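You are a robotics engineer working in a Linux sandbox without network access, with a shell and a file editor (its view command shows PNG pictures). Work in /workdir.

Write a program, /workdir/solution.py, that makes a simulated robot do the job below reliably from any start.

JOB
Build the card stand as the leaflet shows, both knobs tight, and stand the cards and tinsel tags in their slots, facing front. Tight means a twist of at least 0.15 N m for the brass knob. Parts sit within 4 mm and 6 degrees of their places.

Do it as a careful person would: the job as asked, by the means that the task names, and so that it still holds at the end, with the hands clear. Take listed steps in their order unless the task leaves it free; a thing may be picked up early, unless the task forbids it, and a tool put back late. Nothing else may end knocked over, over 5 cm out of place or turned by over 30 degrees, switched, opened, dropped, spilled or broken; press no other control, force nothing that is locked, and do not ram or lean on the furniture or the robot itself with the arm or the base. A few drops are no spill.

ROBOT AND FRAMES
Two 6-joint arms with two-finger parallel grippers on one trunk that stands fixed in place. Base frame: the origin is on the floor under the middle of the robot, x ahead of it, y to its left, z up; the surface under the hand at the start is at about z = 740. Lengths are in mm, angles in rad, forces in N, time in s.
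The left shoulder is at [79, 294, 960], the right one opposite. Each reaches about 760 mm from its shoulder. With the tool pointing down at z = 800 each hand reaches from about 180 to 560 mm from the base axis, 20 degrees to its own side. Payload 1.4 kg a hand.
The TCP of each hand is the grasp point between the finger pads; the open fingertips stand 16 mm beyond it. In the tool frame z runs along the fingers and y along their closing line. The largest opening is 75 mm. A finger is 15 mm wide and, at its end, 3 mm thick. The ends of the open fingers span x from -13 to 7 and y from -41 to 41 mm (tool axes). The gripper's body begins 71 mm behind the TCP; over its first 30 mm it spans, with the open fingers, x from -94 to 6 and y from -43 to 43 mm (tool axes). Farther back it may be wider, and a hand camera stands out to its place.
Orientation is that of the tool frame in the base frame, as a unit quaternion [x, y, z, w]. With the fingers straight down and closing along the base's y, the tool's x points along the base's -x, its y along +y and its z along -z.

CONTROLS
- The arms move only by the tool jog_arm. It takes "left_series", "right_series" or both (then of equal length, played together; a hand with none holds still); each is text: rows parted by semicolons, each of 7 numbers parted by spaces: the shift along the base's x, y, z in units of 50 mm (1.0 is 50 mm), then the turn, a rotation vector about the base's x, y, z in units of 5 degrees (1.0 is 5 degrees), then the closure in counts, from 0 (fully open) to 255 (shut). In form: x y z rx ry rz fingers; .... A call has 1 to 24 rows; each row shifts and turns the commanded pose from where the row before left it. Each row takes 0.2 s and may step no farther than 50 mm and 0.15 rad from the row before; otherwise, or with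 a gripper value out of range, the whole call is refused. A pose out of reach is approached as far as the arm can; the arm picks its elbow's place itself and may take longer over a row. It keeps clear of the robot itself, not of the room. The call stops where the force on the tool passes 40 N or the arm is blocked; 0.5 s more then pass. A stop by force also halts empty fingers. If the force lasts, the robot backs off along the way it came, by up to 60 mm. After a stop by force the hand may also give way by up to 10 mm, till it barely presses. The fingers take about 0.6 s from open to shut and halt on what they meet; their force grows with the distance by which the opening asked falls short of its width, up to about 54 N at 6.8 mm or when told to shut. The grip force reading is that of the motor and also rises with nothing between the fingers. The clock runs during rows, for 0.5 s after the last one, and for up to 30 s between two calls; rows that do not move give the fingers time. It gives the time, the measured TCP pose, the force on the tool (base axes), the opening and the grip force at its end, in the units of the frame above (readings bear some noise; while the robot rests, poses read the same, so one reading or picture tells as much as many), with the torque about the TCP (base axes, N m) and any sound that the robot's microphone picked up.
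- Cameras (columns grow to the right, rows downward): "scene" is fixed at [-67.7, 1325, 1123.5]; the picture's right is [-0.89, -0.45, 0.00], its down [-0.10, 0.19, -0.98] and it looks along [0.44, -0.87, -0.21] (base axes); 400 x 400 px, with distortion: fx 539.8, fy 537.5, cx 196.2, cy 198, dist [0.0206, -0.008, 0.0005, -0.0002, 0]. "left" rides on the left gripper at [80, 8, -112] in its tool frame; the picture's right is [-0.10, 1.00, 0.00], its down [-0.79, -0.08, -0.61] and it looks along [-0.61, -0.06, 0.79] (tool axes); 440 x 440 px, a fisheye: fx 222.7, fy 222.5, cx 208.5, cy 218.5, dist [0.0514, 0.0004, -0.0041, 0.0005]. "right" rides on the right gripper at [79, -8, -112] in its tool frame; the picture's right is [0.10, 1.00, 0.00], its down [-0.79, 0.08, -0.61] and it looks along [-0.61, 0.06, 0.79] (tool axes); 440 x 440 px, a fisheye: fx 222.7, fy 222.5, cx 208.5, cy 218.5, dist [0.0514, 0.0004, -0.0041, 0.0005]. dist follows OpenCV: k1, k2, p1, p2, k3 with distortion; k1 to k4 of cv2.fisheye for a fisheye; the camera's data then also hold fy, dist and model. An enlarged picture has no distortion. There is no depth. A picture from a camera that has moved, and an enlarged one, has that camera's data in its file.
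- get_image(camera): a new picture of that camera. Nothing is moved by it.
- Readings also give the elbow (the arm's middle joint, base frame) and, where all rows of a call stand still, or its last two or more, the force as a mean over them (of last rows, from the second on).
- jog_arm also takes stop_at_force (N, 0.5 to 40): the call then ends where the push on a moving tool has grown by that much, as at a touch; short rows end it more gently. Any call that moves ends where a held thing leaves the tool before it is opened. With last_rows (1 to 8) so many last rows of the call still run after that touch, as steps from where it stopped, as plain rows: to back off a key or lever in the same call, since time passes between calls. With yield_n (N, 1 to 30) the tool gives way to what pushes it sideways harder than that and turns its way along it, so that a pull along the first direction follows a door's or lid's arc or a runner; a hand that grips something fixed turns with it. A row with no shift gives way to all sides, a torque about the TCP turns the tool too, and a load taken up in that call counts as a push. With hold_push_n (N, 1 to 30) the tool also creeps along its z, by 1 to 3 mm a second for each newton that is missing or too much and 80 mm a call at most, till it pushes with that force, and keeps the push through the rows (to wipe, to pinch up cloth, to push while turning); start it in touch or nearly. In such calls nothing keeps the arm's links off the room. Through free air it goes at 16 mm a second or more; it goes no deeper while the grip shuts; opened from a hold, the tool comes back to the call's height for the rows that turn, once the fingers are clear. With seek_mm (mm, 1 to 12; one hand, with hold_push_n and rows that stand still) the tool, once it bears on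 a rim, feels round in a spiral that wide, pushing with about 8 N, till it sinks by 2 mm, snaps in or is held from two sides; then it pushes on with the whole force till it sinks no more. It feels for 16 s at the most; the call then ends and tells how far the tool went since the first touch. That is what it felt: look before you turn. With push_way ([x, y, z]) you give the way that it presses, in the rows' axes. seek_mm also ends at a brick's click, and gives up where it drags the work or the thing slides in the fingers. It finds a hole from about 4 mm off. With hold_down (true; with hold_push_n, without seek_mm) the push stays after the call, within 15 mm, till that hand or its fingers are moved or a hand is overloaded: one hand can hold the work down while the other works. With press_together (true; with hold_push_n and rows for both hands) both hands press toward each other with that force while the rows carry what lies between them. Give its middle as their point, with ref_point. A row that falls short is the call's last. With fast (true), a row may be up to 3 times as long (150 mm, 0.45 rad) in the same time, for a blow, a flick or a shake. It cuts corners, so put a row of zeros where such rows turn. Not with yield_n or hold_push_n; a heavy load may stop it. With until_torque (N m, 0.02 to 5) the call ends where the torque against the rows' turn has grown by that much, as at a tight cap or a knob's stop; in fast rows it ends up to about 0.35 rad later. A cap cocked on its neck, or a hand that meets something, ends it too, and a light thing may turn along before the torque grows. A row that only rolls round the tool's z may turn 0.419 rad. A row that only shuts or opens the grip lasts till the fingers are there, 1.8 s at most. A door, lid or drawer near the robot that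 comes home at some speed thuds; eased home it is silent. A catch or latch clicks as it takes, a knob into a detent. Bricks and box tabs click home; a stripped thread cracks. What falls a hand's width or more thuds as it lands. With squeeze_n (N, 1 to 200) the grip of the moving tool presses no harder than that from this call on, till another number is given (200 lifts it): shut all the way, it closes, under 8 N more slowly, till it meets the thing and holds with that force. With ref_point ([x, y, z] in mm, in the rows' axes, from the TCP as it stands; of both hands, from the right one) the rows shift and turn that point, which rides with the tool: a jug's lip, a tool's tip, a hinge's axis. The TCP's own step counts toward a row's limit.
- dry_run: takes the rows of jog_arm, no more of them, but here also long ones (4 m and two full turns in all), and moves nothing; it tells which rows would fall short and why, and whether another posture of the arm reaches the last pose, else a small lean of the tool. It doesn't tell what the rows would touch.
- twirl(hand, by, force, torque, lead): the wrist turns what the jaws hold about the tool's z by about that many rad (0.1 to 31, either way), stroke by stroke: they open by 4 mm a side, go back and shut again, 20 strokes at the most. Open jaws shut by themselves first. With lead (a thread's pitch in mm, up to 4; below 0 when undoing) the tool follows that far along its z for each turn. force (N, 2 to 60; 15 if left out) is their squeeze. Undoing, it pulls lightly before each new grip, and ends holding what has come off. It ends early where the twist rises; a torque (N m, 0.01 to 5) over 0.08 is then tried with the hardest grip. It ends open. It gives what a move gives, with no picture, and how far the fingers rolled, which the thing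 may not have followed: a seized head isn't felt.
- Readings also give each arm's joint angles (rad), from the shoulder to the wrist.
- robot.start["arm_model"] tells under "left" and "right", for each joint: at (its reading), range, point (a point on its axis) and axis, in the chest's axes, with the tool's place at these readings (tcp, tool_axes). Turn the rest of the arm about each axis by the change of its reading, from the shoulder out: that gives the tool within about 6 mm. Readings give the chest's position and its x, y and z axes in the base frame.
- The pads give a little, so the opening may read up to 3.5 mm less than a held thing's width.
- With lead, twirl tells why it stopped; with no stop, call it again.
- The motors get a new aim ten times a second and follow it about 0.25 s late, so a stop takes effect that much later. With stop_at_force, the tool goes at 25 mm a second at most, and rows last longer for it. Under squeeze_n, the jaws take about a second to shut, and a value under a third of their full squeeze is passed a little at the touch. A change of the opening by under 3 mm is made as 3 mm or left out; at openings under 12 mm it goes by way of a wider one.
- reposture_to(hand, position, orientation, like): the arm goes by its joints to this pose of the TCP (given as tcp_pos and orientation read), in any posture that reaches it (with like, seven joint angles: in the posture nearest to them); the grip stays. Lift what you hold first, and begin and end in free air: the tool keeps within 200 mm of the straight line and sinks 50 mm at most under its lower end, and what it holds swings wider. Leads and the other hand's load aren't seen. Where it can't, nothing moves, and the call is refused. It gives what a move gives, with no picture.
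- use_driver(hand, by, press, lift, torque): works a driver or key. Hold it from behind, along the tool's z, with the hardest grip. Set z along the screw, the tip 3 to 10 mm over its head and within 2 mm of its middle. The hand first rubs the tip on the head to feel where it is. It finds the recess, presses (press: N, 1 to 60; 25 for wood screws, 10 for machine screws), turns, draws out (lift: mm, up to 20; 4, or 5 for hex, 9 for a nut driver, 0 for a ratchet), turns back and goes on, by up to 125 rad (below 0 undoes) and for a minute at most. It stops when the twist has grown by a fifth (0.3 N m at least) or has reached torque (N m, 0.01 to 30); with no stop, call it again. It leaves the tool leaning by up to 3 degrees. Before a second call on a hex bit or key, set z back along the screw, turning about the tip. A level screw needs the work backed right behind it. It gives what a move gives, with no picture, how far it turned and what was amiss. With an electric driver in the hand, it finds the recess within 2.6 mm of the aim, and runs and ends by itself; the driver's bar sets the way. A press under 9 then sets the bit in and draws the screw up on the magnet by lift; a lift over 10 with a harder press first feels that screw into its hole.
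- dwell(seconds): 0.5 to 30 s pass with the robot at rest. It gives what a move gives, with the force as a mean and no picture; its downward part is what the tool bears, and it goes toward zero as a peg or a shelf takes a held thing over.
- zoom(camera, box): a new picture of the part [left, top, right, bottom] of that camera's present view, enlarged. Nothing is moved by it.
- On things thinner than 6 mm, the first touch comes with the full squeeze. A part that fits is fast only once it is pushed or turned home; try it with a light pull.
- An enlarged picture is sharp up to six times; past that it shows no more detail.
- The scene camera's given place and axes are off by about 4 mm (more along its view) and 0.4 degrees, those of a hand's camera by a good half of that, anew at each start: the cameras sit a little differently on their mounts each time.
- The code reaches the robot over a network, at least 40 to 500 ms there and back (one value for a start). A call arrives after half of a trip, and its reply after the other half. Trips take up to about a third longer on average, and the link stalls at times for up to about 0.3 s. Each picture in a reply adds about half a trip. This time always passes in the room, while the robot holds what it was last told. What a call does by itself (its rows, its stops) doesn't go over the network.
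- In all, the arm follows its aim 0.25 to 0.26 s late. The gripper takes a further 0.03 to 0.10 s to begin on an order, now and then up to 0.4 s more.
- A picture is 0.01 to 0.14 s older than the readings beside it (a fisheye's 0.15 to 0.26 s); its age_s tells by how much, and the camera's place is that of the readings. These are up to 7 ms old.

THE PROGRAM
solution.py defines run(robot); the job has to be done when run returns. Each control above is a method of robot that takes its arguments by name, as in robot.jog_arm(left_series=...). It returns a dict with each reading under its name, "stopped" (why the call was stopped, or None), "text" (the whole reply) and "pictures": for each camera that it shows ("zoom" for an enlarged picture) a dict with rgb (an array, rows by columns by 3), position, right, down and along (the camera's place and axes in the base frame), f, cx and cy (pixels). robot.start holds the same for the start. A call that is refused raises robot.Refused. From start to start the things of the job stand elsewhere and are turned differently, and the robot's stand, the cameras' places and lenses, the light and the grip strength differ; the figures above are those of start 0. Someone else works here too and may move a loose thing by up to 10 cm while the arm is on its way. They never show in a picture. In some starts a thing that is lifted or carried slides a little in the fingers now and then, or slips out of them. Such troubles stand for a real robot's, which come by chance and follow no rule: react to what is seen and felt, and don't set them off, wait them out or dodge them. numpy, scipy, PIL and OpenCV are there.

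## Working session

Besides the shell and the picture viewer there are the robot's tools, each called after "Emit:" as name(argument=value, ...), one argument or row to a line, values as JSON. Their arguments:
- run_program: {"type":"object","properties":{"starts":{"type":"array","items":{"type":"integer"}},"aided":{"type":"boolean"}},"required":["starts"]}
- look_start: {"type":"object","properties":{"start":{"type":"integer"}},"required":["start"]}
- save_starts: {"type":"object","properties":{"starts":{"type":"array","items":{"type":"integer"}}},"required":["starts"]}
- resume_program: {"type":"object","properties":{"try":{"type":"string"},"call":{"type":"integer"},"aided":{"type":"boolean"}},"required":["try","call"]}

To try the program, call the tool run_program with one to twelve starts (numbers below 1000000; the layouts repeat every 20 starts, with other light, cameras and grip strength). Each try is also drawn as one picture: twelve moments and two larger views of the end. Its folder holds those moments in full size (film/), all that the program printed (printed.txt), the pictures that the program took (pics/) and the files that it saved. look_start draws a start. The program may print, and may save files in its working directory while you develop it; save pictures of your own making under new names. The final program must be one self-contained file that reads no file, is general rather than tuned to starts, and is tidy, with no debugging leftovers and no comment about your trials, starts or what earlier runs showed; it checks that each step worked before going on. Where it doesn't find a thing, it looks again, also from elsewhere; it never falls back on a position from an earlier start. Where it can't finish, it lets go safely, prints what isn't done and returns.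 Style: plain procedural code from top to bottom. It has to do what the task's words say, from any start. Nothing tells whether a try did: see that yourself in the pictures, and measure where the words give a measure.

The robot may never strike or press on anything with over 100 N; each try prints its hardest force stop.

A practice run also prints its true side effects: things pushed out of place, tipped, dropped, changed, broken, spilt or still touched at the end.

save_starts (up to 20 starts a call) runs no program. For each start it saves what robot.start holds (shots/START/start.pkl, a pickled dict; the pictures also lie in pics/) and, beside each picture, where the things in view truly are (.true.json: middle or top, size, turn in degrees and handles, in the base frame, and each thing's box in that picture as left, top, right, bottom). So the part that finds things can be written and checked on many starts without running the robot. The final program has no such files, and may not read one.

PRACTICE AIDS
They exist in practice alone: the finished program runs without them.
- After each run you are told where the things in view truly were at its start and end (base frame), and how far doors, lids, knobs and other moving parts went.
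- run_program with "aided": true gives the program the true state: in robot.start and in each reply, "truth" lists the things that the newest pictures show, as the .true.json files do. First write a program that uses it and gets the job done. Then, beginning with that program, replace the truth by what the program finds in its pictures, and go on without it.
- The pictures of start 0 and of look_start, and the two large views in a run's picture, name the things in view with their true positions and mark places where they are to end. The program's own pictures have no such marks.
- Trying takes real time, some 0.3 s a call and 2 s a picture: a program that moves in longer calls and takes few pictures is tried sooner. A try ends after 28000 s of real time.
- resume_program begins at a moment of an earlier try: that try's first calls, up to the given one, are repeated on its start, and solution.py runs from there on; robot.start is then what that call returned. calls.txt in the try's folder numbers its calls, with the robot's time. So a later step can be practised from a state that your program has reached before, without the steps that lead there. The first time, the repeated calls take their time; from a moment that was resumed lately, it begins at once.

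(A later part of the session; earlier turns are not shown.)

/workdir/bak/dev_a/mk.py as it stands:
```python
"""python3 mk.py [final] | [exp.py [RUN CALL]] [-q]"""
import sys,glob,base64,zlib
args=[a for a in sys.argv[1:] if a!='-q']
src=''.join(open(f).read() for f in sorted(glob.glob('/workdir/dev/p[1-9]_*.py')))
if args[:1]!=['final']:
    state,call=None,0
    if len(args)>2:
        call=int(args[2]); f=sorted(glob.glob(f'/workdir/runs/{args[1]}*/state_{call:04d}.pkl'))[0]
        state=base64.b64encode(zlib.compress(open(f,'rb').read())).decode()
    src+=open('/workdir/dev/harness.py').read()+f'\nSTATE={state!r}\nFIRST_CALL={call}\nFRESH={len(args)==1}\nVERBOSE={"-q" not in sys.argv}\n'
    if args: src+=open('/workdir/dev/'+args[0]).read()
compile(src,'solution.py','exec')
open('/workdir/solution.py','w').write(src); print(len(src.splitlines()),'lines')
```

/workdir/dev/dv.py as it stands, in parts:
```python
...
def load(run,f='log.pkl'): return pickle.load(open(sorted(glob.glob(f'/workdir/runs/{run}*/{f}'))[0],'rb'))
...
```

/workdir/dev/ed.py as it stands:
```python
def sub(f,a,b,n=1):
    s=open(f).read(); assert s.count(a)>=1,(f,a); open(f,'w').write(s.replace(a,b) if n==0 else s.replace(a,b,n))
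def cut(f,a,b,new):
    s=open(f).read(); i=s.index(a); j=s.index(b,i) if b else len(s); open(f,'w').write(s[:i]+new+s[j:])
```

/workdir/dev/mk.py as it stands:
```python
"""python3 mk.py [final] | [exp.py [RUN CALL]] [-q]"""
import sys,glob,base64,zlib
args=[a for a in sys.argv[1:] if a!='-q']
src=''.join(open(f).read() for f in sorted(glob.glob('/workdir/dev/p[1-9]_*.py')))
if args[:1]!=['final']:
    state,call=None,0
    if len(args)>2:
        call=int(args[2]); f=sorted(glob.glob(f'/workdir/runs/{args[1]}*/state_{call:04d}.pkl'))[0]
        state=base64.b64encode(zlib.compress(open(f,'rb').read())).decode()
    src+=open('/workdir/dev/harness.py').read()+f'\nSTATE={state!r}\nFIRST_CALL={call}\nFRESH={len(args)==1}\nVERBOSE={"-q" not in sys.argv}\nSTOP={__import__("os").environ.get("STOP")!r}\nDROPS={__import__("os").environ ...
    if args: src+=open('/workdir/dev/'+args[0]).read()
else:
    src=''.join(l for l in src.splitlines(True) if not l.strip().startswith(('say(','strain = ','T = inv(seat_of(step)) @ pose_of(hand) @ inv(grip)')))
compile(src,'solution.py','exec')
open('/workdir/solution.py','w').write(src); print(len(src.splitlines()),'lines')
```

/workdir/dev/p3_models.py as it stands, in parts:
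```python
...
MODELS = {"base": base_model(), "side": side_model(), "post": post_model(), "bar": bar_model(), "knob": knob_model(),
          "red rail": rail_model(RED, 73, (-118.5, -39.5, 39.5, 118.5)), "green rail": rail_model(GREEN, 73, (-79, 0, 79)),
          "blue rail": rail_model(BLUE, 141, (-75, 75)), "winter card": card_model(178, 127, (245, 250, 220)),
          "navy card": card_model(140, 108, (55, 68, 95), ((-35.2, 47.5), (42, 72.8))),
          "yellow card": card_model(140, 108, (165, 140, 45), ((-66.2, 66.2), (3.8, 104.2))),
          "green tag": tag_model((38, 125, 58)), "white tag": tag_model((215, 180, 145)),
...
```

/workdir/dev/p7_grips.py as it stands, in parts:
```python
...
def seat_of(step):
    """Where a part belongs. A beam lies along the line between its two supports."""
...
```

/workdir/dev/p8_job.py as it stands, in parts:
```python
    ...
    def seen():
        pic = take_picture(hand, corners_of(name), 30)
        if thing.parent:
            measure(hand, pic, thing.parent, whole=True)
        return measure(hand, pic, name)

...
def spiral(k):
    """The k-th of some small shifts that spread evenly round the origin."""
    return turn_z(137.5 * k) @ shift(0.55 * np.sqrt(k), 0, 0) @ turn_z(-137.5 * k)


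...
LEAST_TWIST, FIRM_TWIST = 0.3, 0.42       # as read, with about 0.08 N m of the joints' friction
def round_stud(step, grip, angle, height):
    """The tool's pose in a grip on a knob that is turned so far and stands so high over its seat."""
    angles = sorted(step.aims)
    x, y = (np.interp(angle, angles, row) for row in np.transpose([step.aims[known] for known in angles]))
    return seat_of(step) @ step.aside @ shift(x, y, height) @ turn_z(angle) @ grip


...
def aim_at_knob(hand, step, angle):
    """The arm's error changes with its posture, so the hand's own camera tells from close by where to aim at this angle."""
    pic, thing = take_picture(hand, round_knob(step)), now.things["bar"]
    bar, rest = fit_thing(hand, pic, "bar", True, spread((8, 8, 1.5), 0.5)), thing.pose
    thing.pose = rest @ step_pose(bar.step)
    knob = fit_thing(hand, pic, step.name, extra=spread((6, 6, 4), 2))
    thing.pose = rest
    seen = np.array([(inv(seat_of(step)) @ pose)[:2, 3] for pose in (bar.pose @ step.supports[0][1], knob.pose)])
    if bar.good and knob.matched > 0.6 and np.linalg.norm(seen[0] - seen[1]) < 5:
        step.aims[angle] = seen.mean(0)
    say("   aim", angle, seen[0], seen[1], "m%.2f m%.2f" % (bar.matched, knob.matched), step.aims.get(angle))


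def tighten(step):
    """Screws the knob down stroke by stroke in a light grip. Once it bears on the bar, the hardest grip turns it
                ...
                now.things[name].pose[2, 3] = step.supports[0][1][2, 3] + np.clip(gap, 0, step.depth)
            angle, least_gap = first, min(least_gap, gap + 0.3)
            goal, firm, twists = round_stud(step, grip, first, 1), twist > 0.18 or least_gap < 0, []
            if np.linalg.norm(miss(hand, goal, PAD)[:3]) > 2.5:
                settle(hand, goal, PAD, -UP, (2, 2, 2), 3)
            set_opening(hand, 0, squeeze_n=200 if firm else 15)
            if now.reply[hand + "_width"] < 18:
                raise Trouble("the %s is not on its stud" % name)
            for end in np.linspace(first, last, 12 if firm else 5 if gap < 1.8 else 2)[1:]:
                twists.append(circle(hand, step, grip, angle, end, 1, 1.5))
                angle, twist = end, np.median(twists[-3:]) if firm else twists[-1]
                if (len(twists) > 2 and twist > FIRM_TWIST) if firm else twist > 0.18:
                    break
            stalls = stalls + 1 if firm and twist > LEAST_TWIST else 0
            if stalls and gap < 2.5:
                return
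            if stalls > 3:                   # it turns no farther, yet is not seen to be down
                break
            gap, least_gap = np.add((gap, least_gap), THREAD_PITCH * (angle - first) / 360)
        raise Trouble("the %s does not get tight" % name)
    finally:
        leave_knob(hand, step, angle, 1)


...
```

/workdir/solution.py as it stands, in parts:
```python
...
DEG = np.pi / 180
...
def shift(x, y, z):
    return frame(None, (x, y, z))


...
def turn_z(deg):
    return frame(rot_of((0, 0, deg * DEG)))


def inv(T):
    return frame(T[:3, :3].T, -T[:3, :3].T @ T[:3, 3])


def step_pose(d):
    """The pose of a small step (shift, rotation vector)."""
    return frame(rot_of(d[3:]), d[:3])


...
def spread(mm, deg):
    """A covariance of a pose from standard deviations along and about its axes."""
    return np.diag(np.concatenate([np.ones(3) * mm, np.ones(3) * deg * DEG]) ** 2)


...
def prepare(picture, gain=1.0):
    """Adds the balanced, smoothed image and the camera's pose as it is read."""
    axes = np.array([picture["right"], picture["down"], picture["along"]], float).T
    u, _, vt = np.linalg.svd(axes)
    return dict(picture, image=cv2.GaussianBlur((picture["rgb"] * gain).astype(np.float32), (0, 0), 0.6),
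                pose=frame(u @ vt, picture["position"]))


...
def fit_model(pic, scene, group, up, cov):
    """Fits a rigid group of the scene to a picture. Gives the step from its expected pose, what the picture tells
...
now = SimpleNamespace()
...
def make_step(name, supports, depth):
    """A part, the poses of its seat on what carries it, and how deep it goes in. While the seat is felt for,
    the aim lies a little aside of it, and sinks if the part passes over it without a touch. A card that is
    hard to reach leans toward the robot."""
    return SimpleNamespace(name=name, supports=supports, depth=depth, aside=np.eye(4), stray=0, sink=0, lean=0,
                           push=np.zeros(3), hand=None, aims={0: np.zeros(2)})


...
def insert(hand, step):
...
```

```bash
cd /workdir/dev; sed -n 10,20p p7_grips.py; sed -n 49,56p p3_models.py; nproc; cat > z1.py <<'E'
import sys,glob,os,json
sys.path.insert(0,'/workdir/bak/final_066')
from solution import *
from PIL import Image
np.set_printoptions(precision=1,suppress=True,linewidth=200)
num=lambda f:int(os.path.basename(f).split('_')[0])
def fit(f):
    j=json.load(open(f[:-4]+'.json')); j['rgb']=np.array(Image.open(f).convert('RGB'))
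    pic=prepare(j,110/j['rgb'].mean((0,1)))
    C=pic['pose']; p=C[:3,3]+155*C[:3,2]
    y=148 if p[1]>0 else -148
    best=None
    for yaw in (-7,0,7):
      for dd in (150,165):
        seat=shift(*(C[:3,3]+dd*C[:3,2]+(0,0,6)))@turn_z(yaw)
        for cov in (spread((10,8,10),4),spread((4,4,4),2)):
            bar=seat@shift(0,-y,-20)
            scene=[(MODELS['knob'],seat@shift(0,0,2)),(MODELS['bar'],bar),(MODELS['post'],bar@shift(0,y,-170))]
            scene=[(m,inv(C)@T) for m,T in scene]
            st,inf,m,w=fit_model(pic,scene,[0,1,2],C[2,:3],cov)
            seat=seat@shift(0,0,2)@step_pose(st)@shift(0,0,-2)
        if best is None or (m-.5)*w>best[0]: best=((m-.5)*w,seat,m,w)
    seat=best[1]; bar=seat@shift(0,-y,-20)
    scene=[(MODELS['knob'],seat@shift(0,0,2)),(MODELS['bar'],bar),(MODELS['post'],bar@shift(0,y,-170))]
    scene=[(m,inv(C)@T) for m,T in scene]
    cov=spread(6,1)
    st,inf,m,w=fit_model(pic,scene,[1,2],C[2,:3],cov)
    s2=bar@step_pose(st)@shift(0,y,20)
    st,inf2,m2,w2=fit_model(pic,scene,[0],C[2,:3],spread(5,2))
    k=seat@shift(0,0,2)@step_pose(st)
    cam=(inv(s2@shift(0,0,15.5))@C)[:3,3]
    return '%d d%.1f z%.1f m%.2f w%.0f knob %s m%.2f'%(num(f),np.linalg.norm(cam),cam[2],m,w,(inv(s2)@k)[:3,3],m2)
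d=sys.argv[1]
fs=sorted(glob.glob(d+'/pics/*_zoom.png'),key=num)
if len(sys.argv)>2:
    for f in fs:
        if str(num(f)) in sys.argv[2:]: print(fit(f))
    sys.exit()
js=[json.load(open(f[:-4]+'.json')) for f in fs]
P=np.array([j['position'] for j in js]); A=np.array([j['along'] for j in js]); N=np.array([num(f) for f in fs])
used=set()
for i in range(len(fs)):
    if i in used or P[i,2]<930: continue
    g=[k for k in range(i,len(fs)) if np.linalg.norm(P[k]-P[i])<8 and A[k]@A[i]>0.995 and N[k]-N[i]<300]
    if len(g)>=4 and N[g[-1]]-N[g[0]]>60:
        used|=set(g)
        if js[g[-1]]['f']<550: print(d[-3:],' | '.join(fit(fs[k]) for k in (g[1],g[len(g)//2],g[-1])),flush=True)
E
export OMP_NUM_THREADS=1; time python3 z1.py ../runs/067_start192 633 635 637 640 642; ls -d ../runs/067_* | xargs -P 4 -n 1 python3 z1.py
```

```text
    half, top = MODELS[kind]["high"][1:]
    if kind == "post":
        return [(y, z, 0.9 * y + abs(z - 110) / 40) for y in (0, 3, 5, 7, 9) for z in (80, 110, 150)]
    if kind == "knob":
        return [(0, 14.5, 0)]
    if kind == "side":
        return [(-8, 56, 0), (-40, 94, 1), (-46, 60, 1.5), (-46, 25, 2), (40, 18, 2), (0, 18, 2)]
    if kind in BEAMS:
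        return [(y, top - 12, max(abs(y) / 25, abs(y) / 5 - 16)) for y in range(-150, 151, 30)]
    if "tag" in kind:
        places = [(0, 87, 0), (0, 91, 1.5), (13, 86, 0.3), (14, 90, 1.8), (27, 78, 1.2), (27, 14, 2)]
def knob_model():
    rings = ((12.4, 0), (12.4, 16), (10.2, 20.3), (5.3, 23.3))
    return make_model([hull([(x, y, z) for r, z in rings for x, y in disc(r, 16)], BRASS, "shiny")],
                      [box((-12.5, 12.5), (-12.5, 12.5), (0, 24), BRASS)])


def card_model(width, height, colour, label=None):
    """A card, with a pale label (ys, zs) on its front."""
2
633 d152.3 z63.9 m0.69 w48 knob [-1.2 -0.7  6.1] m0.98
635 d157.1 z58.3 m0.67 w27 knob [-10.8  -1.8   7.5] m0.97
637 d171.4 z68.2 m0.54 w27 knob [-2.6  1.9  5.4] m0.94
640 d137.1 z59.7 m0.82 w53 knob [-0.2  1.4  4.9] m0.95
642 d135.3 z57.7 m0.83 w52 knob [-0.1  2.9  3.3] m0.92
194 462 d157.6 z12.1 m0.64 w29 knob [-8.1 -3.6  6.4] m0.74 | 537 d167.0 z-14.2 m0.55 w29 knob [-1.4 -1.5  5.2] m0.86 | 606 d148.9 z-9.0 m0.57 w28 knob [-1.3 10.3 -0.1] m0.46
192 191 d161.6 z-4.1 m0.44 w27 knob [ 0.7 -0.5  1.4] m0.56 | 220 d167.7 z-1.5 m0.28 w30 knob [-0.3 -0.2  5.2] m0.40 | 254 d168.8 z-6.9 m0.33 w29 knob [ 1.2 -2.6 -0.7] m0.41
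195 393 d143.1 z64.6 m0.54 w29 knob [-1.  -0.3  2.8] m0.92 | 449 d127.9 z42.1 m0.62 w29 knob [-3.5 -0.6  3.2] m0.36 | 519 d145.5 z67.0 m0.49 w29 knob [2.4 0.5 2. ] m0.47
193 470 d137.0 z48.8 m0.51 w30 knob [-1.5  6.2 -2.3] m0.55 | 545 d156.9 z27.6 m0.39 w31 knob [-6.5  0.2  4.9] m0.40 | 600 d150.7 z53.7 m0.45 w35 knob [-2.6 -2.8  1.8] m0.40
192 446 d143.0 z65.9 m0.68 w25 knob [0.7 1.4 2.4] m1.00 | 520 d146.9 z25.0 m0.65 w28 knob [-2.3 -0.7  3.6] m0.47 | 585 d150.4 z33.6 m0.62 w27 knob [-3.4 -0.7 -5.5] m0.71
195 575 d143.8 z-11.9 m0.68 w29 knob [0.8 1.1 2.2] m0.32 | 620 d156.1 z-12.3 m0.68 w33 knob [ 4.3 -1.5  1.2] m0.31 | 742 d153.4 z5.3 m0.62 w24 knob [0.2 0.8 1.8] m0.22
193 652 d147.5 z62.0 m0.88 w46 knob [-0.5  3.5  4. ] m0.85 | 723 d148.8 z64.0 m0.91 w48 knob [ 0.9  3.8 -0.6] m0.89 | 791 d149.8 z46.0 m0.85 w50 knob [0.2 1.5 2. ] m0.33
194 662 d151.9 z44.0 m0.29 w69 knob [ 1.6  1.9 19. ] m0.98 | 739 d148.8 z26.4 m0.47 w54 knob [0.5 2.9 0.9] m0.95 | 834 d161.3 z67.9 m0.45 w44 knob [-0.3  0.6 19.4] m1.00
196 425 d136.1 z55.9 m0.64 w31 knob [1.  1.3 1.9] m0.48 | 498 d135.1 z51.1 m0.70 w28 knob [2.4 3.4 0.5] m0.54 | 557 d130.1 z54.7 m0.68 w28 knob [ 6.  -2.9  5.1] m0.49
197 577 d147.0 z-6.6 m0.60 w28 knob [-5.8  5.9  0.3] m0.76 | 649 d148.6 z-6.9 m0.63 w28 knob [-3.7  8.1  0.1] m0.90 | 715 d151.9 z-8.2 m0.69 w30 knob [-6.1  4.8  0.3] m0.73
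195 642 d149.0 z-15.7 m0.53 w13 knob [0.8 1.2 0.1] m0.41 | 688 d155.7 z3.3 m0.63 w33 knob [7.1 1.7 6.5] m0.32 | 742 d153.4 z5.3 m0.62 w24 knob [0.2 0.8 1.8] m0.22
199 381 d142.5 z24.1 m0.60 w29 knob [-0.4  0.5  2.1] m0.53 | 457 d148.9 z72.1 m0.82 w27 knob [-0.6  0.5  3. ] m0.98 | 512 d143.0 z25.7 m0.61 w29 knob [-0.6  0.   1.9] m0.48
200 457 d141.7 z64.9 m0.66 w27 knob [2.  2.  2.4] m0.93 | 513 d137.7 z45.5 m0.64 w27 knob [ 5.3 -7.   4. ] m0.53 | 576 d155.2 z36.4 m0.60 w29 knob [-1.3  2.3  2.5] m0.50
196 611 d148.5 z66.4 m0.60 w54 knob [-0.5 -2.2  7. ] m0.97 | 691 d149.1 z69.9 m0.53 w53 knob [ 0.4 -1.2  3.4] m0.98 | 762 d127.6 z44.0 m0.48 w37 knob [ 2.8 -0.7 -9.2] m0.37
197 768 d148.0 z65.6 m0.81 w53 knob [-0.6 -0.7  6.1] m0.92 | 807 d151.5 z66.7 m0.94 w52 knob [ 1.4 -0.1  2.7] m0.96 | 874 d153.9 z78.4 m0.83 w53 knob [-0.1  1.3  6.5] m1.00
199 596 d150.3 z67.9 m0.83 w52 knob [-0.6  0.6  5.9] m0.92 | 650 d154.3 z68.3 m0.80 w52 knob [ 1.  -0.2  2.5] m0.96 | 697 d154.0 z67.5 m0.87 w51 knob [ 0.9 -1.2  1.3] m1.00
201 424 d157.1 z6.4 m0.54 w29 knob [-1.3 -2.9  2.9] m0.55 | 493 d149.7 z-10.8 m0.58 w28 knob [0.8 4.6 0. ] m0.72 | 553 d145.5 z-6.8 m0.69 w28 knob [ 0.8  4.  -0.1] m0.71
200 633 d143.7 z63.9 m0.75 w56 knob [-0.8 -1.6  7.4] m0.90 | 706 d147.1 z64.2 m0.75 w52 knob [ 0.4 -1.7  2.7] m0.96 | 757 d144.5 z45.2 m0.68 w56 knob [-1.8 -1.4  5.3] m0.36
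202 132 d173.2 z45.9 m0.59 w31 knob [ 2.8 -5.1  2.5] m0.76 | 164 d143.0 z56.8 m0.49 w28 knob [ 2.4 -0.1  0.7] m0.61 | 196 d168.8 z49.7 m0.52 w30 knob [ 4.1 -1.7 -1. ] m0.62
203 436 d139.9 z35.8 m0.54 w32 knob [0.9 1.7 1.8] m0.39 | 473 d144.4 z34.1 m0.51 w33 knob [-1.5 -2.   3. ] m0.37 | 510 d140.6 z35.9 m0.64 w28 knob [0.8 1.7 1.6] m0.40
202 408 d159.5 z11.4 m0.56 w25 knob [-9.1 -3.9  3.7] m0.85 | 482 d140.7 z-8.2 m0.61 w20 knob [ 4.6 -4.   5.7] m0.85 | 551 d160.7 z3.1 m0.60 w29 knob [-2.3 -6.8  4.3] m0.65
201 606 d160.3 z-6.5 m0.54 w31 knob [-0.3  2.6  0.5] m0.35 | 660 d136.6 z-5.1 m0.50 w25 knob [1.6 1.5 0.3] m0.38 | 703 d140.6 z5.1 m0.47 w25 knob [ 1.6 -1.5 -0. ] m0.30
203 576 d148.9 z20.7 m0.65 w34 knob [-1.   0.3  6.2] m0.94 | 651 d148.5 z2.4 m0.72 w27 knob [ 5.9 -2.3  6.1] m0.35 | 719 d157.1 z2.8 m0.58 w26 knob [ 8.7 -1.9  5.9] m0.36
202 620 d150.1 z20.7 m0.54 w59 knob [0.8 1.2 5.1] m0.92 | 693 d152.8 z24.0 m0.46 w52 knob [-1.5 -1.7  3.3] m0.93 | 751 d158.1 z33.0 m0.47 w51 knob [-1.9 -5.3  3. ] m1.00
real	0m7.199s
user	0m6.770s
sys	0m0.479s
```

```bash
cd /workdir/dev; grep -n "aims" p7_grips.py p8_job.py | grep -v aims_along; cat > z2.py <<'E'
import sys,glob,os,json
sys.path.insert(0,'/workdir/bak/final_066')
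from solution import *
from PIL import Image
np.set_printoptions(precision=1,suppress=True,linewidth=200)
def scene_of(C,seat,y,g):
    bar=seat@shift(0,-y,-20)
    return [(m,inv(C)@T) for m,T in [(MODELS['bar'],bar),(MODELS['knob'],seat@shift(0,0,g)),(MODELS['post'],bar@shift(0,y,-170)),(MODELS['post'],bar@shift(0,-y,-170))]],bar
def test(run,n,y,g):
    f='/workdir/runs/067_start%d/pics/%03d_zoom.png'%(run,n)
    j=json.load(open(f[:-4]+'.json')); j['rgb']=np.array(Image.open(f).convert('RGB'))
    pic=prepare(j,110/j['rgb'].mean((0,1))); C=pic['pose']; best=None
    for yaw in (-7,0,7):
      for dd in (145,160):
        seat=shift(*(C[:3,3]+dd*C[:3,2]+(0,0,6)))@turn_z(yaw)
        for cov in (spread((10,8,10),4),spread((4,4,4),2),spread((4,4,4),2)):
            sc,_=scene_of(C,seat,y,g)
            st,inf,m,w=fit_model(pic,sc,[1,0,2,3],C[2,:3],cov)
            seat=seat@shift(0,0,g)@step_pose(st)@shift(0,0,-g)
        if best is None or (m-.5)*w>best[0]: best=((m-.5)*w,seat,m,w)
    true=best[1]; print(run,n,'ref m%.2f'%best[2],'d%.1f'%np.linalg.norm((inv(true@shift(0,0,15.5))@C)[:3,3]))
    for sz in (1.5,3.5):
        rng=np.random.default_rng(1); out=[]
        for k in range(8):
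            e=np.r_[rng.normal(0,6,2),(0,-6)[k%2]]
            seat=true@shift(*e)@step_pose(np.r_[0,0,0,rng.normal(0,.5*DEG,3)])
            sc,bar=scene_of(C,seat,y,g)
            st,inf,m,w=fit_model(pic,sc,[0,1,2,3],C[2,:3],spread(1,.3)+spread((8,8,sz),.5))
            s2=bar@step_pose(st)@shift(0,y,20)
            d=(inv(true)@s2)[:3,3]
            out.append('%.0f/%+.1f(%.2f)'%(np.linalg.norm(d[:2]),d[2],m))
        print('   sz',sz,' '.join(out),flush=True)
cases=[(192,640,-148,5),(192,633,-148,5),(192,637,-148,5),(193,723,-148,2),(197,807,-148,3),(199,457,148,3),(200,457,148,3),(203,576,-148,6),(192,446,148,3),(202,620,-148,5)]
for c in cases[int(sys.argv[1])::2]: test(*c)
E
export OMP_NUM_THREADS=1; (python3 z2.py 0 > /tmp/m/a.txt &  python3 z2.py 1 > /tmp/m/b.txt; wait); cat /tmp/m/a.txt /tmp/m/b.txt
```

```text
p7_grips.py:268:                           push=np.zeros(3), hand=None, aims={0: np.zeros(2)})
p8_job.py:155:                aims = {hand: [] for hand in grips}
p8_job.py:158:                    aims[hand].append(aim_at(hand, q, give(hand, q, (T @ grip @ PAD)[:3, 3], lags[hand], push)))
p8_job.py:159:                if send(aims, stop_at_force=25):
p8_job.py:443:    angles = sorted(step.aims)
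p8_job.py:444:    x, y = (np.interp(angle, angles, row) for row in np.transpose([step.aims[known] for known in angles]))
p8_job.py:511:        step.aside, step.aims = spiral(attempt), {0: np.zeros(2)}
p8_job.py:546:        step.aims[angle] = seen.mean(0)
p8_job.py:547:    say("   aim", angle, seen[0], seen[1], "m%.2f m%.2f" % (bar.matched, knob.matched), step.aims.get(angle))
p8_job.py:554:    step.aside, step.aims = np.eye(4), {0: np.zeros(2)}
192 640 ref m0.52 d144.8
   sz 1.5 11/+1.9(0.50) 10/-5.4(0.56) 0/-0.0(0.50) 2/-0.6(0.51) 0/+0.0(0.56) 2/-1.4(0.48) 11/+1.9(0.45) 3/-5.4(0.51)
   sz 3.5 11/+1.9(0.50) 10/-3.2(0.54) 0/+0.0(0.51) 9/-2.7(0.53) 0/-0.1(0.54) 1/-3.0(0.49) 2/-1.1(0.51) 11/+1.9(0.44)
192 637 ref m0.77 d167.3
   sz 1.5 0/+0.0(0.76) 0/-0.1(0.74) 0/+0.1(0.77) 0/-0.0(0.76) 0/+0.1(0.78) 0/-0.1(0.75) 0/-0.1(0.75) 1/-0.1(0.76)
   sz 3.5 0/+0.0(0.76) 0/-0.1(0.75) 0/+0.1(0.77) 0/+0.1(0.76) 0/+0.1(0.79) 0/-0.0(0.75) 0/-0.1(0.75) 0/+0.0(0.76)
197 807 ref m0.87 d153.2
   sz 1.5 0/-0.1(0.86) 4/-3.3(0.78) 0/-0.1(0.86) 0/-0.3(0.84) 0/-0.0(0.87) 0/-0.2(0.85) 0/+0.0(0.87) 0/-0.2(0.85)
   sz 3.5 0/-0.1(0.86) 0/-0.1(0.86) 0/-0.0(0.86) 0/-0.1(0.87) 0/-0.1(0.87) 0/-0.1(0.86) 0/+0.1(0.87) 0/-0.1(0.86)
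200 457 ref m0.70 d144.3
   sz 1.5 0/+0.1(0.71) 0/-0.1(0.70) 0/-0.0(0.71) 0/-0.1(0.70) 1/-0.3(0.69) 0/-0.1(0.70) 0/-0.0(0.70) 0/-0.1(0.70)
   sz 3.5 0/+0.1(0.71) 0/-0.0(0.69) 0/-0.0(0.71) 0/-0.0(0.69) 0/-0.2(0.69) 0/-0.0(0.70) 0/-0.0(0.70) 0/-0.1(0.71)
192 446 ref m0.58 d131.3
   sz 1.5 0/+0.0(0.57) 4/-0.8(0.41) 1/-0.3(0.54) 14/-4.5(0.38) 0/+0.1(0.55) 3/-8.6(0.54) 0/-0.6(0.51) 1/-0.5(0.53)
   sz 3.5 0/+0.0(0.58) 0/-0.0(0.56) 1/-0.3(0.53) 0/+0.0(0.56) 3/+0.9(0.53) 19/-19.3(0.46) 1/-0.9(0.49) 2/-0.9(0.51)
192 633 ref m0.75 d150.6
   sz 1.5 0/-0.1(0.75) 0/-0.1(0.74) 0/-0.1(0.75) 0/-0.2(0.72) 0/+0.1(0.75) 0/-0.1(0.74) 0/+0.0(0.75) 0/-0.2(0.72)
   sz 3.5 0/-0.1(0.75) 0/-0.0(0.74) 0/-0.0(0.75) 0/-0.0(0.74) 0/+0.0(0.73) 0/-0.0(0.75) 0/+0.0(0.75) 0/-0.0(0.73)
193 723 ref m0.83 d150.6
   sz 1.5 0/+0.1(0.84) 1/-0.6(0.81) 0/-0.1(0.84) 0/-0.4(0.82) 0/-0.1(0.86) 1/-0.5(0.81) 1/-0.5(0.82) 1/-0.5(0.81)
   sz 3.5 0/+0.0(0.84) 0/-0.2(0.84) 0/-0.1(0.84) 0/+0.0(0.83) 0/-0.2(0.86) 0/-0.1(0.84) 1/-0.5(0.82) 0/+0.1(0.84)
199 457 ref m0.50 d135.8
   sz 1.5 0/-0.1(0.47) 10/-10.9(0.37) 1/-0.5(0.44) 1/-0.2(0.50) 1/+0.2(0.47) 18/-5.2(0.37) 0/-0.0(0.51) 8/-7.1(0.41)
   sz 3.5 1/-0.1(0.48) 13/-11.5(0.43) 2/-0.9(0.47) 0/-0.0(0.52) 1/+0.2(0.44) 9/-15.3(0.41) 0/-0.0(0.49) 3/-1.1(0.48)
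203 576 ref m0.56 d145.6
   sz 1.5 1/+0.1(0.56) 0/-2.6(0.52) 1/+0.1(0.55) 1/-2.8(0.52) 2/+0.2(0.56) 2/-0.2(0.47) 0/+0.0(0.56) 11/-4.8(0.39)
   sz 3.5 1/+0.2(0.57) 2/-2.4(0.56) 1/+0.1(0.56) 1/-2.6(0.53) 2/-2.4(0.54) 1/+0.1(0.56) 1/+0.2(0.55) 13/-4.5(0.40)
202 620 ref m0.59 d151.0
   sz 1.5 0/+0.0(0.61) 1/+0.0(0.59) 0/-0.0(0.59) 4/-1.9(0.59) 0/-0.1(0.59) 4/-1.9(0.59) 0/-0.0(0.57) 4/-1.9(0.60)
   sz 3.5 0/+0.0(0.61) 0/-0.0(0.58) 0/-0.0(0.60) 0/-0.1(0.59) 0/-0.1(0.60) 0/-0.1(0.59) 4/-7.9(0.45) 2/+0.0(0.60)
```

```bash
cd /workdir/dev; python3 - <<'E'
from ed import sub
sub('p7_grips.py','aims={0: np.zeros(2)})','aims={0: np.zeros(3)})')
sub('p8_job.py','spiral(attempt), {0: np.zeros(2)}','spiral(attempt), {0: np.zeros(3)}')
sub('p8_job.py','np.eye(4), {0: np.zeros(2)}','np.eye(4), {0: np.zeros(3)}')
sub('p8_job.py','    x, y = (np.interp(angle, angles, row)','    x, y, z = (np.interp(angle, angles, row)')
sub('p8_job.py','shift(x, y, height) @ turn_z(angle) @ grip','shift(x, y, z + height) @ turn_z(angle) @ grip')
sub('p8_job.py','''    """The arm's error changes with its posture, so the hand's own camera tells from close by where to aim at this angle."""''',
'''    """The arm's error changes with its posture, so the hand's own camera tells from close by where to aim at this angle,
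    and how much higher, so that the fingertips pass over the bar."""''')
sub('p8_job.py','spread((8, 8, 1.5), 0.5)), thing.pose','spread((8, 8, 2), 0.5)), thing.pose')
sub('p8_job.py','''(inv(seat_of(step)) @ pose)[:2, 3] for pose in (bar.pose @ step.supports[0][1], knob.pose)])
    if bar.good and knob.matched > 0.6 and np.linalg.norm(seen[0] - seen[1]) < 5:
        step.aims[angle] = seen.mean(0)''','''(inv(seat_of(step)) @ pose)[:3, 3] for pose in (bar.pose @ step.supports[0][1], knob.pose)])
    if bar.good and knob.matched > 0.6 and np.linalg.norm(seen[0, :2] - seen[1, :2]) < 5:
        step.aims[angle] = np.append(seen.mean(0)[:2], np.clip(seen[0, 2] - step.sink - 1, 0, 6))''')
E
diff ../bak/final_066/p8_job.py p8_job.py; sed -n '/^def settle/,/^def [a-z_]*(/p;/^def miss/,/^def [a-z_]*(/p' p5_motion.py; sed -n '/^def refind/,/^def [a-z_]*(/p' p*.py; grep -n "HOLDERS = \|def search_on_table\|def guesses\|def find_" p*.py
```

```text
444,445c444,445
<     x, y = (np.interp(angle, angles, row) for row in np.transpose([step.aims[known] for known in angles]))
<     return seat_of(step) @ step.aside @ shift(x, y, height) @ turn_z(angle) @ grip
---
>     x, y, z = (np.interp(angle, angles, row) for row in np.transpose([step.aims[known] for known in angles]))
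>     return seat_of(step) @ step.aside @ shift(x, y, z + height) @ turn_z(angle) @ grip
511c511
<         step.aside, step.aims = spiral(attempt), {0: np.zeros(2)}
---
>         step.aside, step.aims = spiral(attempt), {0: np.zeros(3)}
538c538,539
<     """The arm's error changes with its posture, so the hand's own camera tells from close by where to aim at this angle."""
---
>     """The arm's error changes with its posture, so the hand's own camera tells from close by where to aim at this angle,
>     and how much higher, so that the fingertips pass over the bar."""
540c541
<     bar, rest = fit_thing(hand, pic, "bar", True, spread((8, 8, 1.5), 0.5)), thing.pose
---
>     bar, rest = fit_thing(hand, pic, "bar", True, spread((8, 8, 2), 0.5)), thing.pose
544,546c545,547
<     seen = np.array([(inv(seat_of(step)) @ pose)[:2, 3] for pose in (bar.pose @ step.supports[0][1], knob.pose)])
<     if bar.good and knob.matched > 0.6 and np.linalg.norm(seen[0] - seen[1]) < 5:
<         step.aims[angle] = seen.mean(0)
---
>     seen = np.array([(inv(seat_of(step)) @ pose)[:3, 3] for pose in (bar.pose @ step.supports[0][1], knob.pose)])
>     if bar.good and knob.matched > 0.6 and np.linalg.norm(seen[0, :2] - seen[1, :2]) < 5:
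>         step.aims[angle] = np.append(seen.mean(0)[:2], np.clip(seen[0, 2] - step.sink - 1, 0, 6))
554c555
<     step.aside, step.aims = np.eye(4), {0: np.zeros(2)}
---
>     step.aside, step.aims = np.eye(4), {0: np.zeros(3)}
def miss(hand, goal, point):
    """The step from a pose that rides on the tool to where it is with the tool at its goal."""
    return pose_step(inv(pose_of(hand) @ point) @ goal @ point)


def settle(hand, goal, point, way, within, tries=3, lead_in=()):
def settle(hand, goal, point, way, within, tries=3, lead_in=()):
    """Brings a pose that rides on the tool to rest where it is with the tool at its goal, ready to go on this way.
    The big joints arrive going that way, which takes up their friction; the wrist is shaken free of its own."""
    arm, q = now.arms[hand], joints_for(hand, goal)[0]
    going = np.where(joints_for(hand, shift(*way) @ goal)[0] - q > -3e-4, 1, -1) * BIG_JOINTS
    unhindered, shifted, off = arm.sag - DEAD_BAND * (going - arm.going), np.zeros(3), np.zeros(6)
    arm.sag, arm.going = unhindered, going
    slope = np.array([joints_for(hand, shift(*axis) @ goal)[0] - q for axis in np.eye(3)]).T
    for attempt in range(tries):
        behind = -DEAD_BAND * going
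        far = np.linalg.norm(miss(hand, goal, point)[:3]) > 10
        aims = aims_along(hand, list(lead_in) + [q + 3 * behind], 0.5)[:-1] if far else [aim_at(hand, q, 3 * behind)]
        for back, shake in zip((3, 2.2, 1.6, 1.1, 0.7, 0.4, 0.2, 0, 0), (25, -22, 19, -16, 13, -10, 8, -6, 0)):
            aims.append(aim_at(hand, q, back * behind + shake * (1 - BIG_JOINTS) / 1000))
        play(hand, aims)
        lead_in, before, off = (), off, miss(hand, goal, point)
        # A miss is put down to the joints' sag, but to a shift of the aim where that would take much sag.
        error = (0.95 if np.linalg.norm(off[:3]) > 2.5 and off[:3] @ before[:3] >= 0 else 0.5) * (joints_now(hand) - q)
        drift = np.linalg.solve(slope.T @ slope + 0.007 ** 2 * np.eye(3), slope.T @ error)
        arm.sag, arm.aim, shifted = np.clip(arm.sag + error - slope @ drift, -0.06, 0.06), shift(*drift) @ arm.aim, shifted + drift
        say("     settle", pretty(off), arm.sag * 1000, drift)
        if np.all(np.abs(off[:3]) < within) and np.linalg.norm(off[3:]) < 0.8 * DEG * max(1, within[0] / 2):
            return
        if attempt and np.linalg.norm(off[:3]) > 7:
            arm.sag, arm.aim = unhindered, shift(*-shifted) @ arm.aim
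            return


def creep(hand, path, extras):
def refind(name):
    """Looks for a thing where it was and around there, from several places. One that was dropped has to show clearly,
    and from two places."""
    thing, holder, corners = now.things[name], holder_of(name), corners_of(name)
    lost, last_pose = now.cov[thing.at, thing.at][0, 0] > 400, thing.pose
    for attempt in range(1, 9) if lost else range(4):
        free, aside = [hand for hand in HANDS if not now.arms[hand].held], now.rng.normal(0, (60, 120, 0)) * (attempt > 4)
        hand = sorted(free, key=lambda hand: -SIDE[hand] * corners[0, 1])[attempt // 2 % len(free)]
        points = np.vstack([corners + aside + np.multiply((x, y, 0), 45 * min(attempt, 3)) for x in (-1, 1) for y in (-1, 1)])
        loosen(holder, play_of(holder))
        if attempt:
            park(other(hand))
        go_and_view(hand, [name], points, attempt == 0, lowest=42 if attempt % 2 or lost else 5)
        pic = take_picture(hand, points, 40)
        if holder != "base":
            measure(hand, pic, "base", whole=True)
        if holder in HOLDERS:
            place = pose_of(holder)
            fit = measure(hand, pic, holder, whole=True)
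            if not fit.good or fit.matched < 0.66:
                fit = search(hand, pic, holder, place[:2, 3], 130, heading(place) + np.arange(-30, 31, 3))
            if name != holder:
                fit = measure(hand, pic, name)
            if fit and fit.good and fit.matched > 0.62 - 0.06 * attempt:
                return
            if attempt == 0 or name == holder:
                continue
        for raised in np.roll((18, 70, 130), -(attempt // 3)) if lost else (18,):      # it may have fallen onto other things
            fit = search(hand, pic, name, points.mean(0)[:2], 130 + 50 * min(attempt, 3), raised=raised)
            if fit:
                break
        if fit and lost:
            go_and_view(hand, [name], corners_of(name), False, lowest=30)
            fit = measure(hand, take_picture(hand, corners_of(name), 30), name)
            say("   second look", fit.matched, fit.weight)
        if fit and (not lost or fit.good and fit.matched > 0.86 - 0.025 * attempt and fit.weight > 5):
            return
        if lost:
            put(name, None, last_pose, spread(30, 20))
    raise Trouble("cannot find the " + name)


def lay_out():
p3_models.py:94:HOLDERS = ("base", "rack", "post tray")
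p5_motion.py:64:def find_path(hand, goal, margins=(28, 16, 7, 7, 7), start=None, rival=None):
```

```bash
cd /workdir/dev; python3 - <<'E'
from ed import sub
sub('p8_job.py','12 if firm else 5 if gap < 1.8 else 2)[1:]:','12 if firm else 5 if gap < 1.8 or stroke % 6 == 0 else 2)[1:]:')
sub('p8_job.py','''                break
            gap, least_gap = np.add(''','''                break
            if twist > LEAST_TWIST and gap > 2.5:      # a fingertip may have caught on the bar
                step.sink = max(step.sink - 3, -5)
            gap, least_gap = np.add(''')
E
python3 mk.py final; cd ..; diff bak/final_066/solution.py solution.py | grep -c '^>' ; cat > /tmp/m/mock.py <<'E'
import sys; sys.path.insert(0,'/workdir')
import solution as s, numpy as np
from types import SimpleNamespace as N
step=s.make_step("knob 1",[("bar",s.shift(0,-148,20))],8); step.hand="right"; step.grip=np.eye(4)
s.now.things={"bar":N(pose=np.eye(4)),"knob 1":N(pose=s.shift(0,-148,26))}; s.now.whim=0; s.now.arms={"right":N()}; s.now.reply={"right_width":24}
s.pose_of=lambda n:s.now.things[n].pose
for f in "take_picture travel let_sway go_and_view look settle straight set_opening leave_knob".split(): setattr(s,f,lambda *a,**k:None)
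s.joints_for=lambda *a:(0,0); s.stroke_range=lambda *a:(45,-90); s.miss=lambda *a:np.zeros(6)
s.fit_thing=lambda c,p,n,*a,**k:N(step=np.zeros(6),pose=s.shift(3,4,5)@s.now.things[n].pose,good=True,matched=.9)
st=N(gap=6.0,n=0); s.knob_gaps=lambda step:[st.gap]
def circle(hand,step,grip,a,b,h,push=0):
    z=s.round_stud(step,grip,b,h)[:3,3]
    if push:
        st.n+=1; st.gap=max(0,st.gap+(b-a)/360); t=0.5 if st.gap==0 or st.n==1 else 0.08
        if st.n<3 or t>.4: print(st.n,round(b),z,t)
        return t
s.circle=circle
s.tighten(step); print(step.aims,step.sink,st)
E
python3 /tmp/m/mock.py; rm -rf /workdir/__pycache__
```

```text
2514 lines
14
1 11 [   3. -144.   25.] 0.5
2 33 [   3. -144.   28.] 0.08
44 -56 [   3. -144.   28.] 0.5
45 33 [   3. -144.   28.] 0.5
46 20 [   3. -144.   28.] 0.5
47 8 [   3. -144.   28.] 0.5
{0: array([3., 4., 4.]), -45.0: array([3., 4., 4.]), -90: array([3., 4., 4.]), 45: array([3., 4., 4.])} -3.0 namespace(gap=0, n=47)
```

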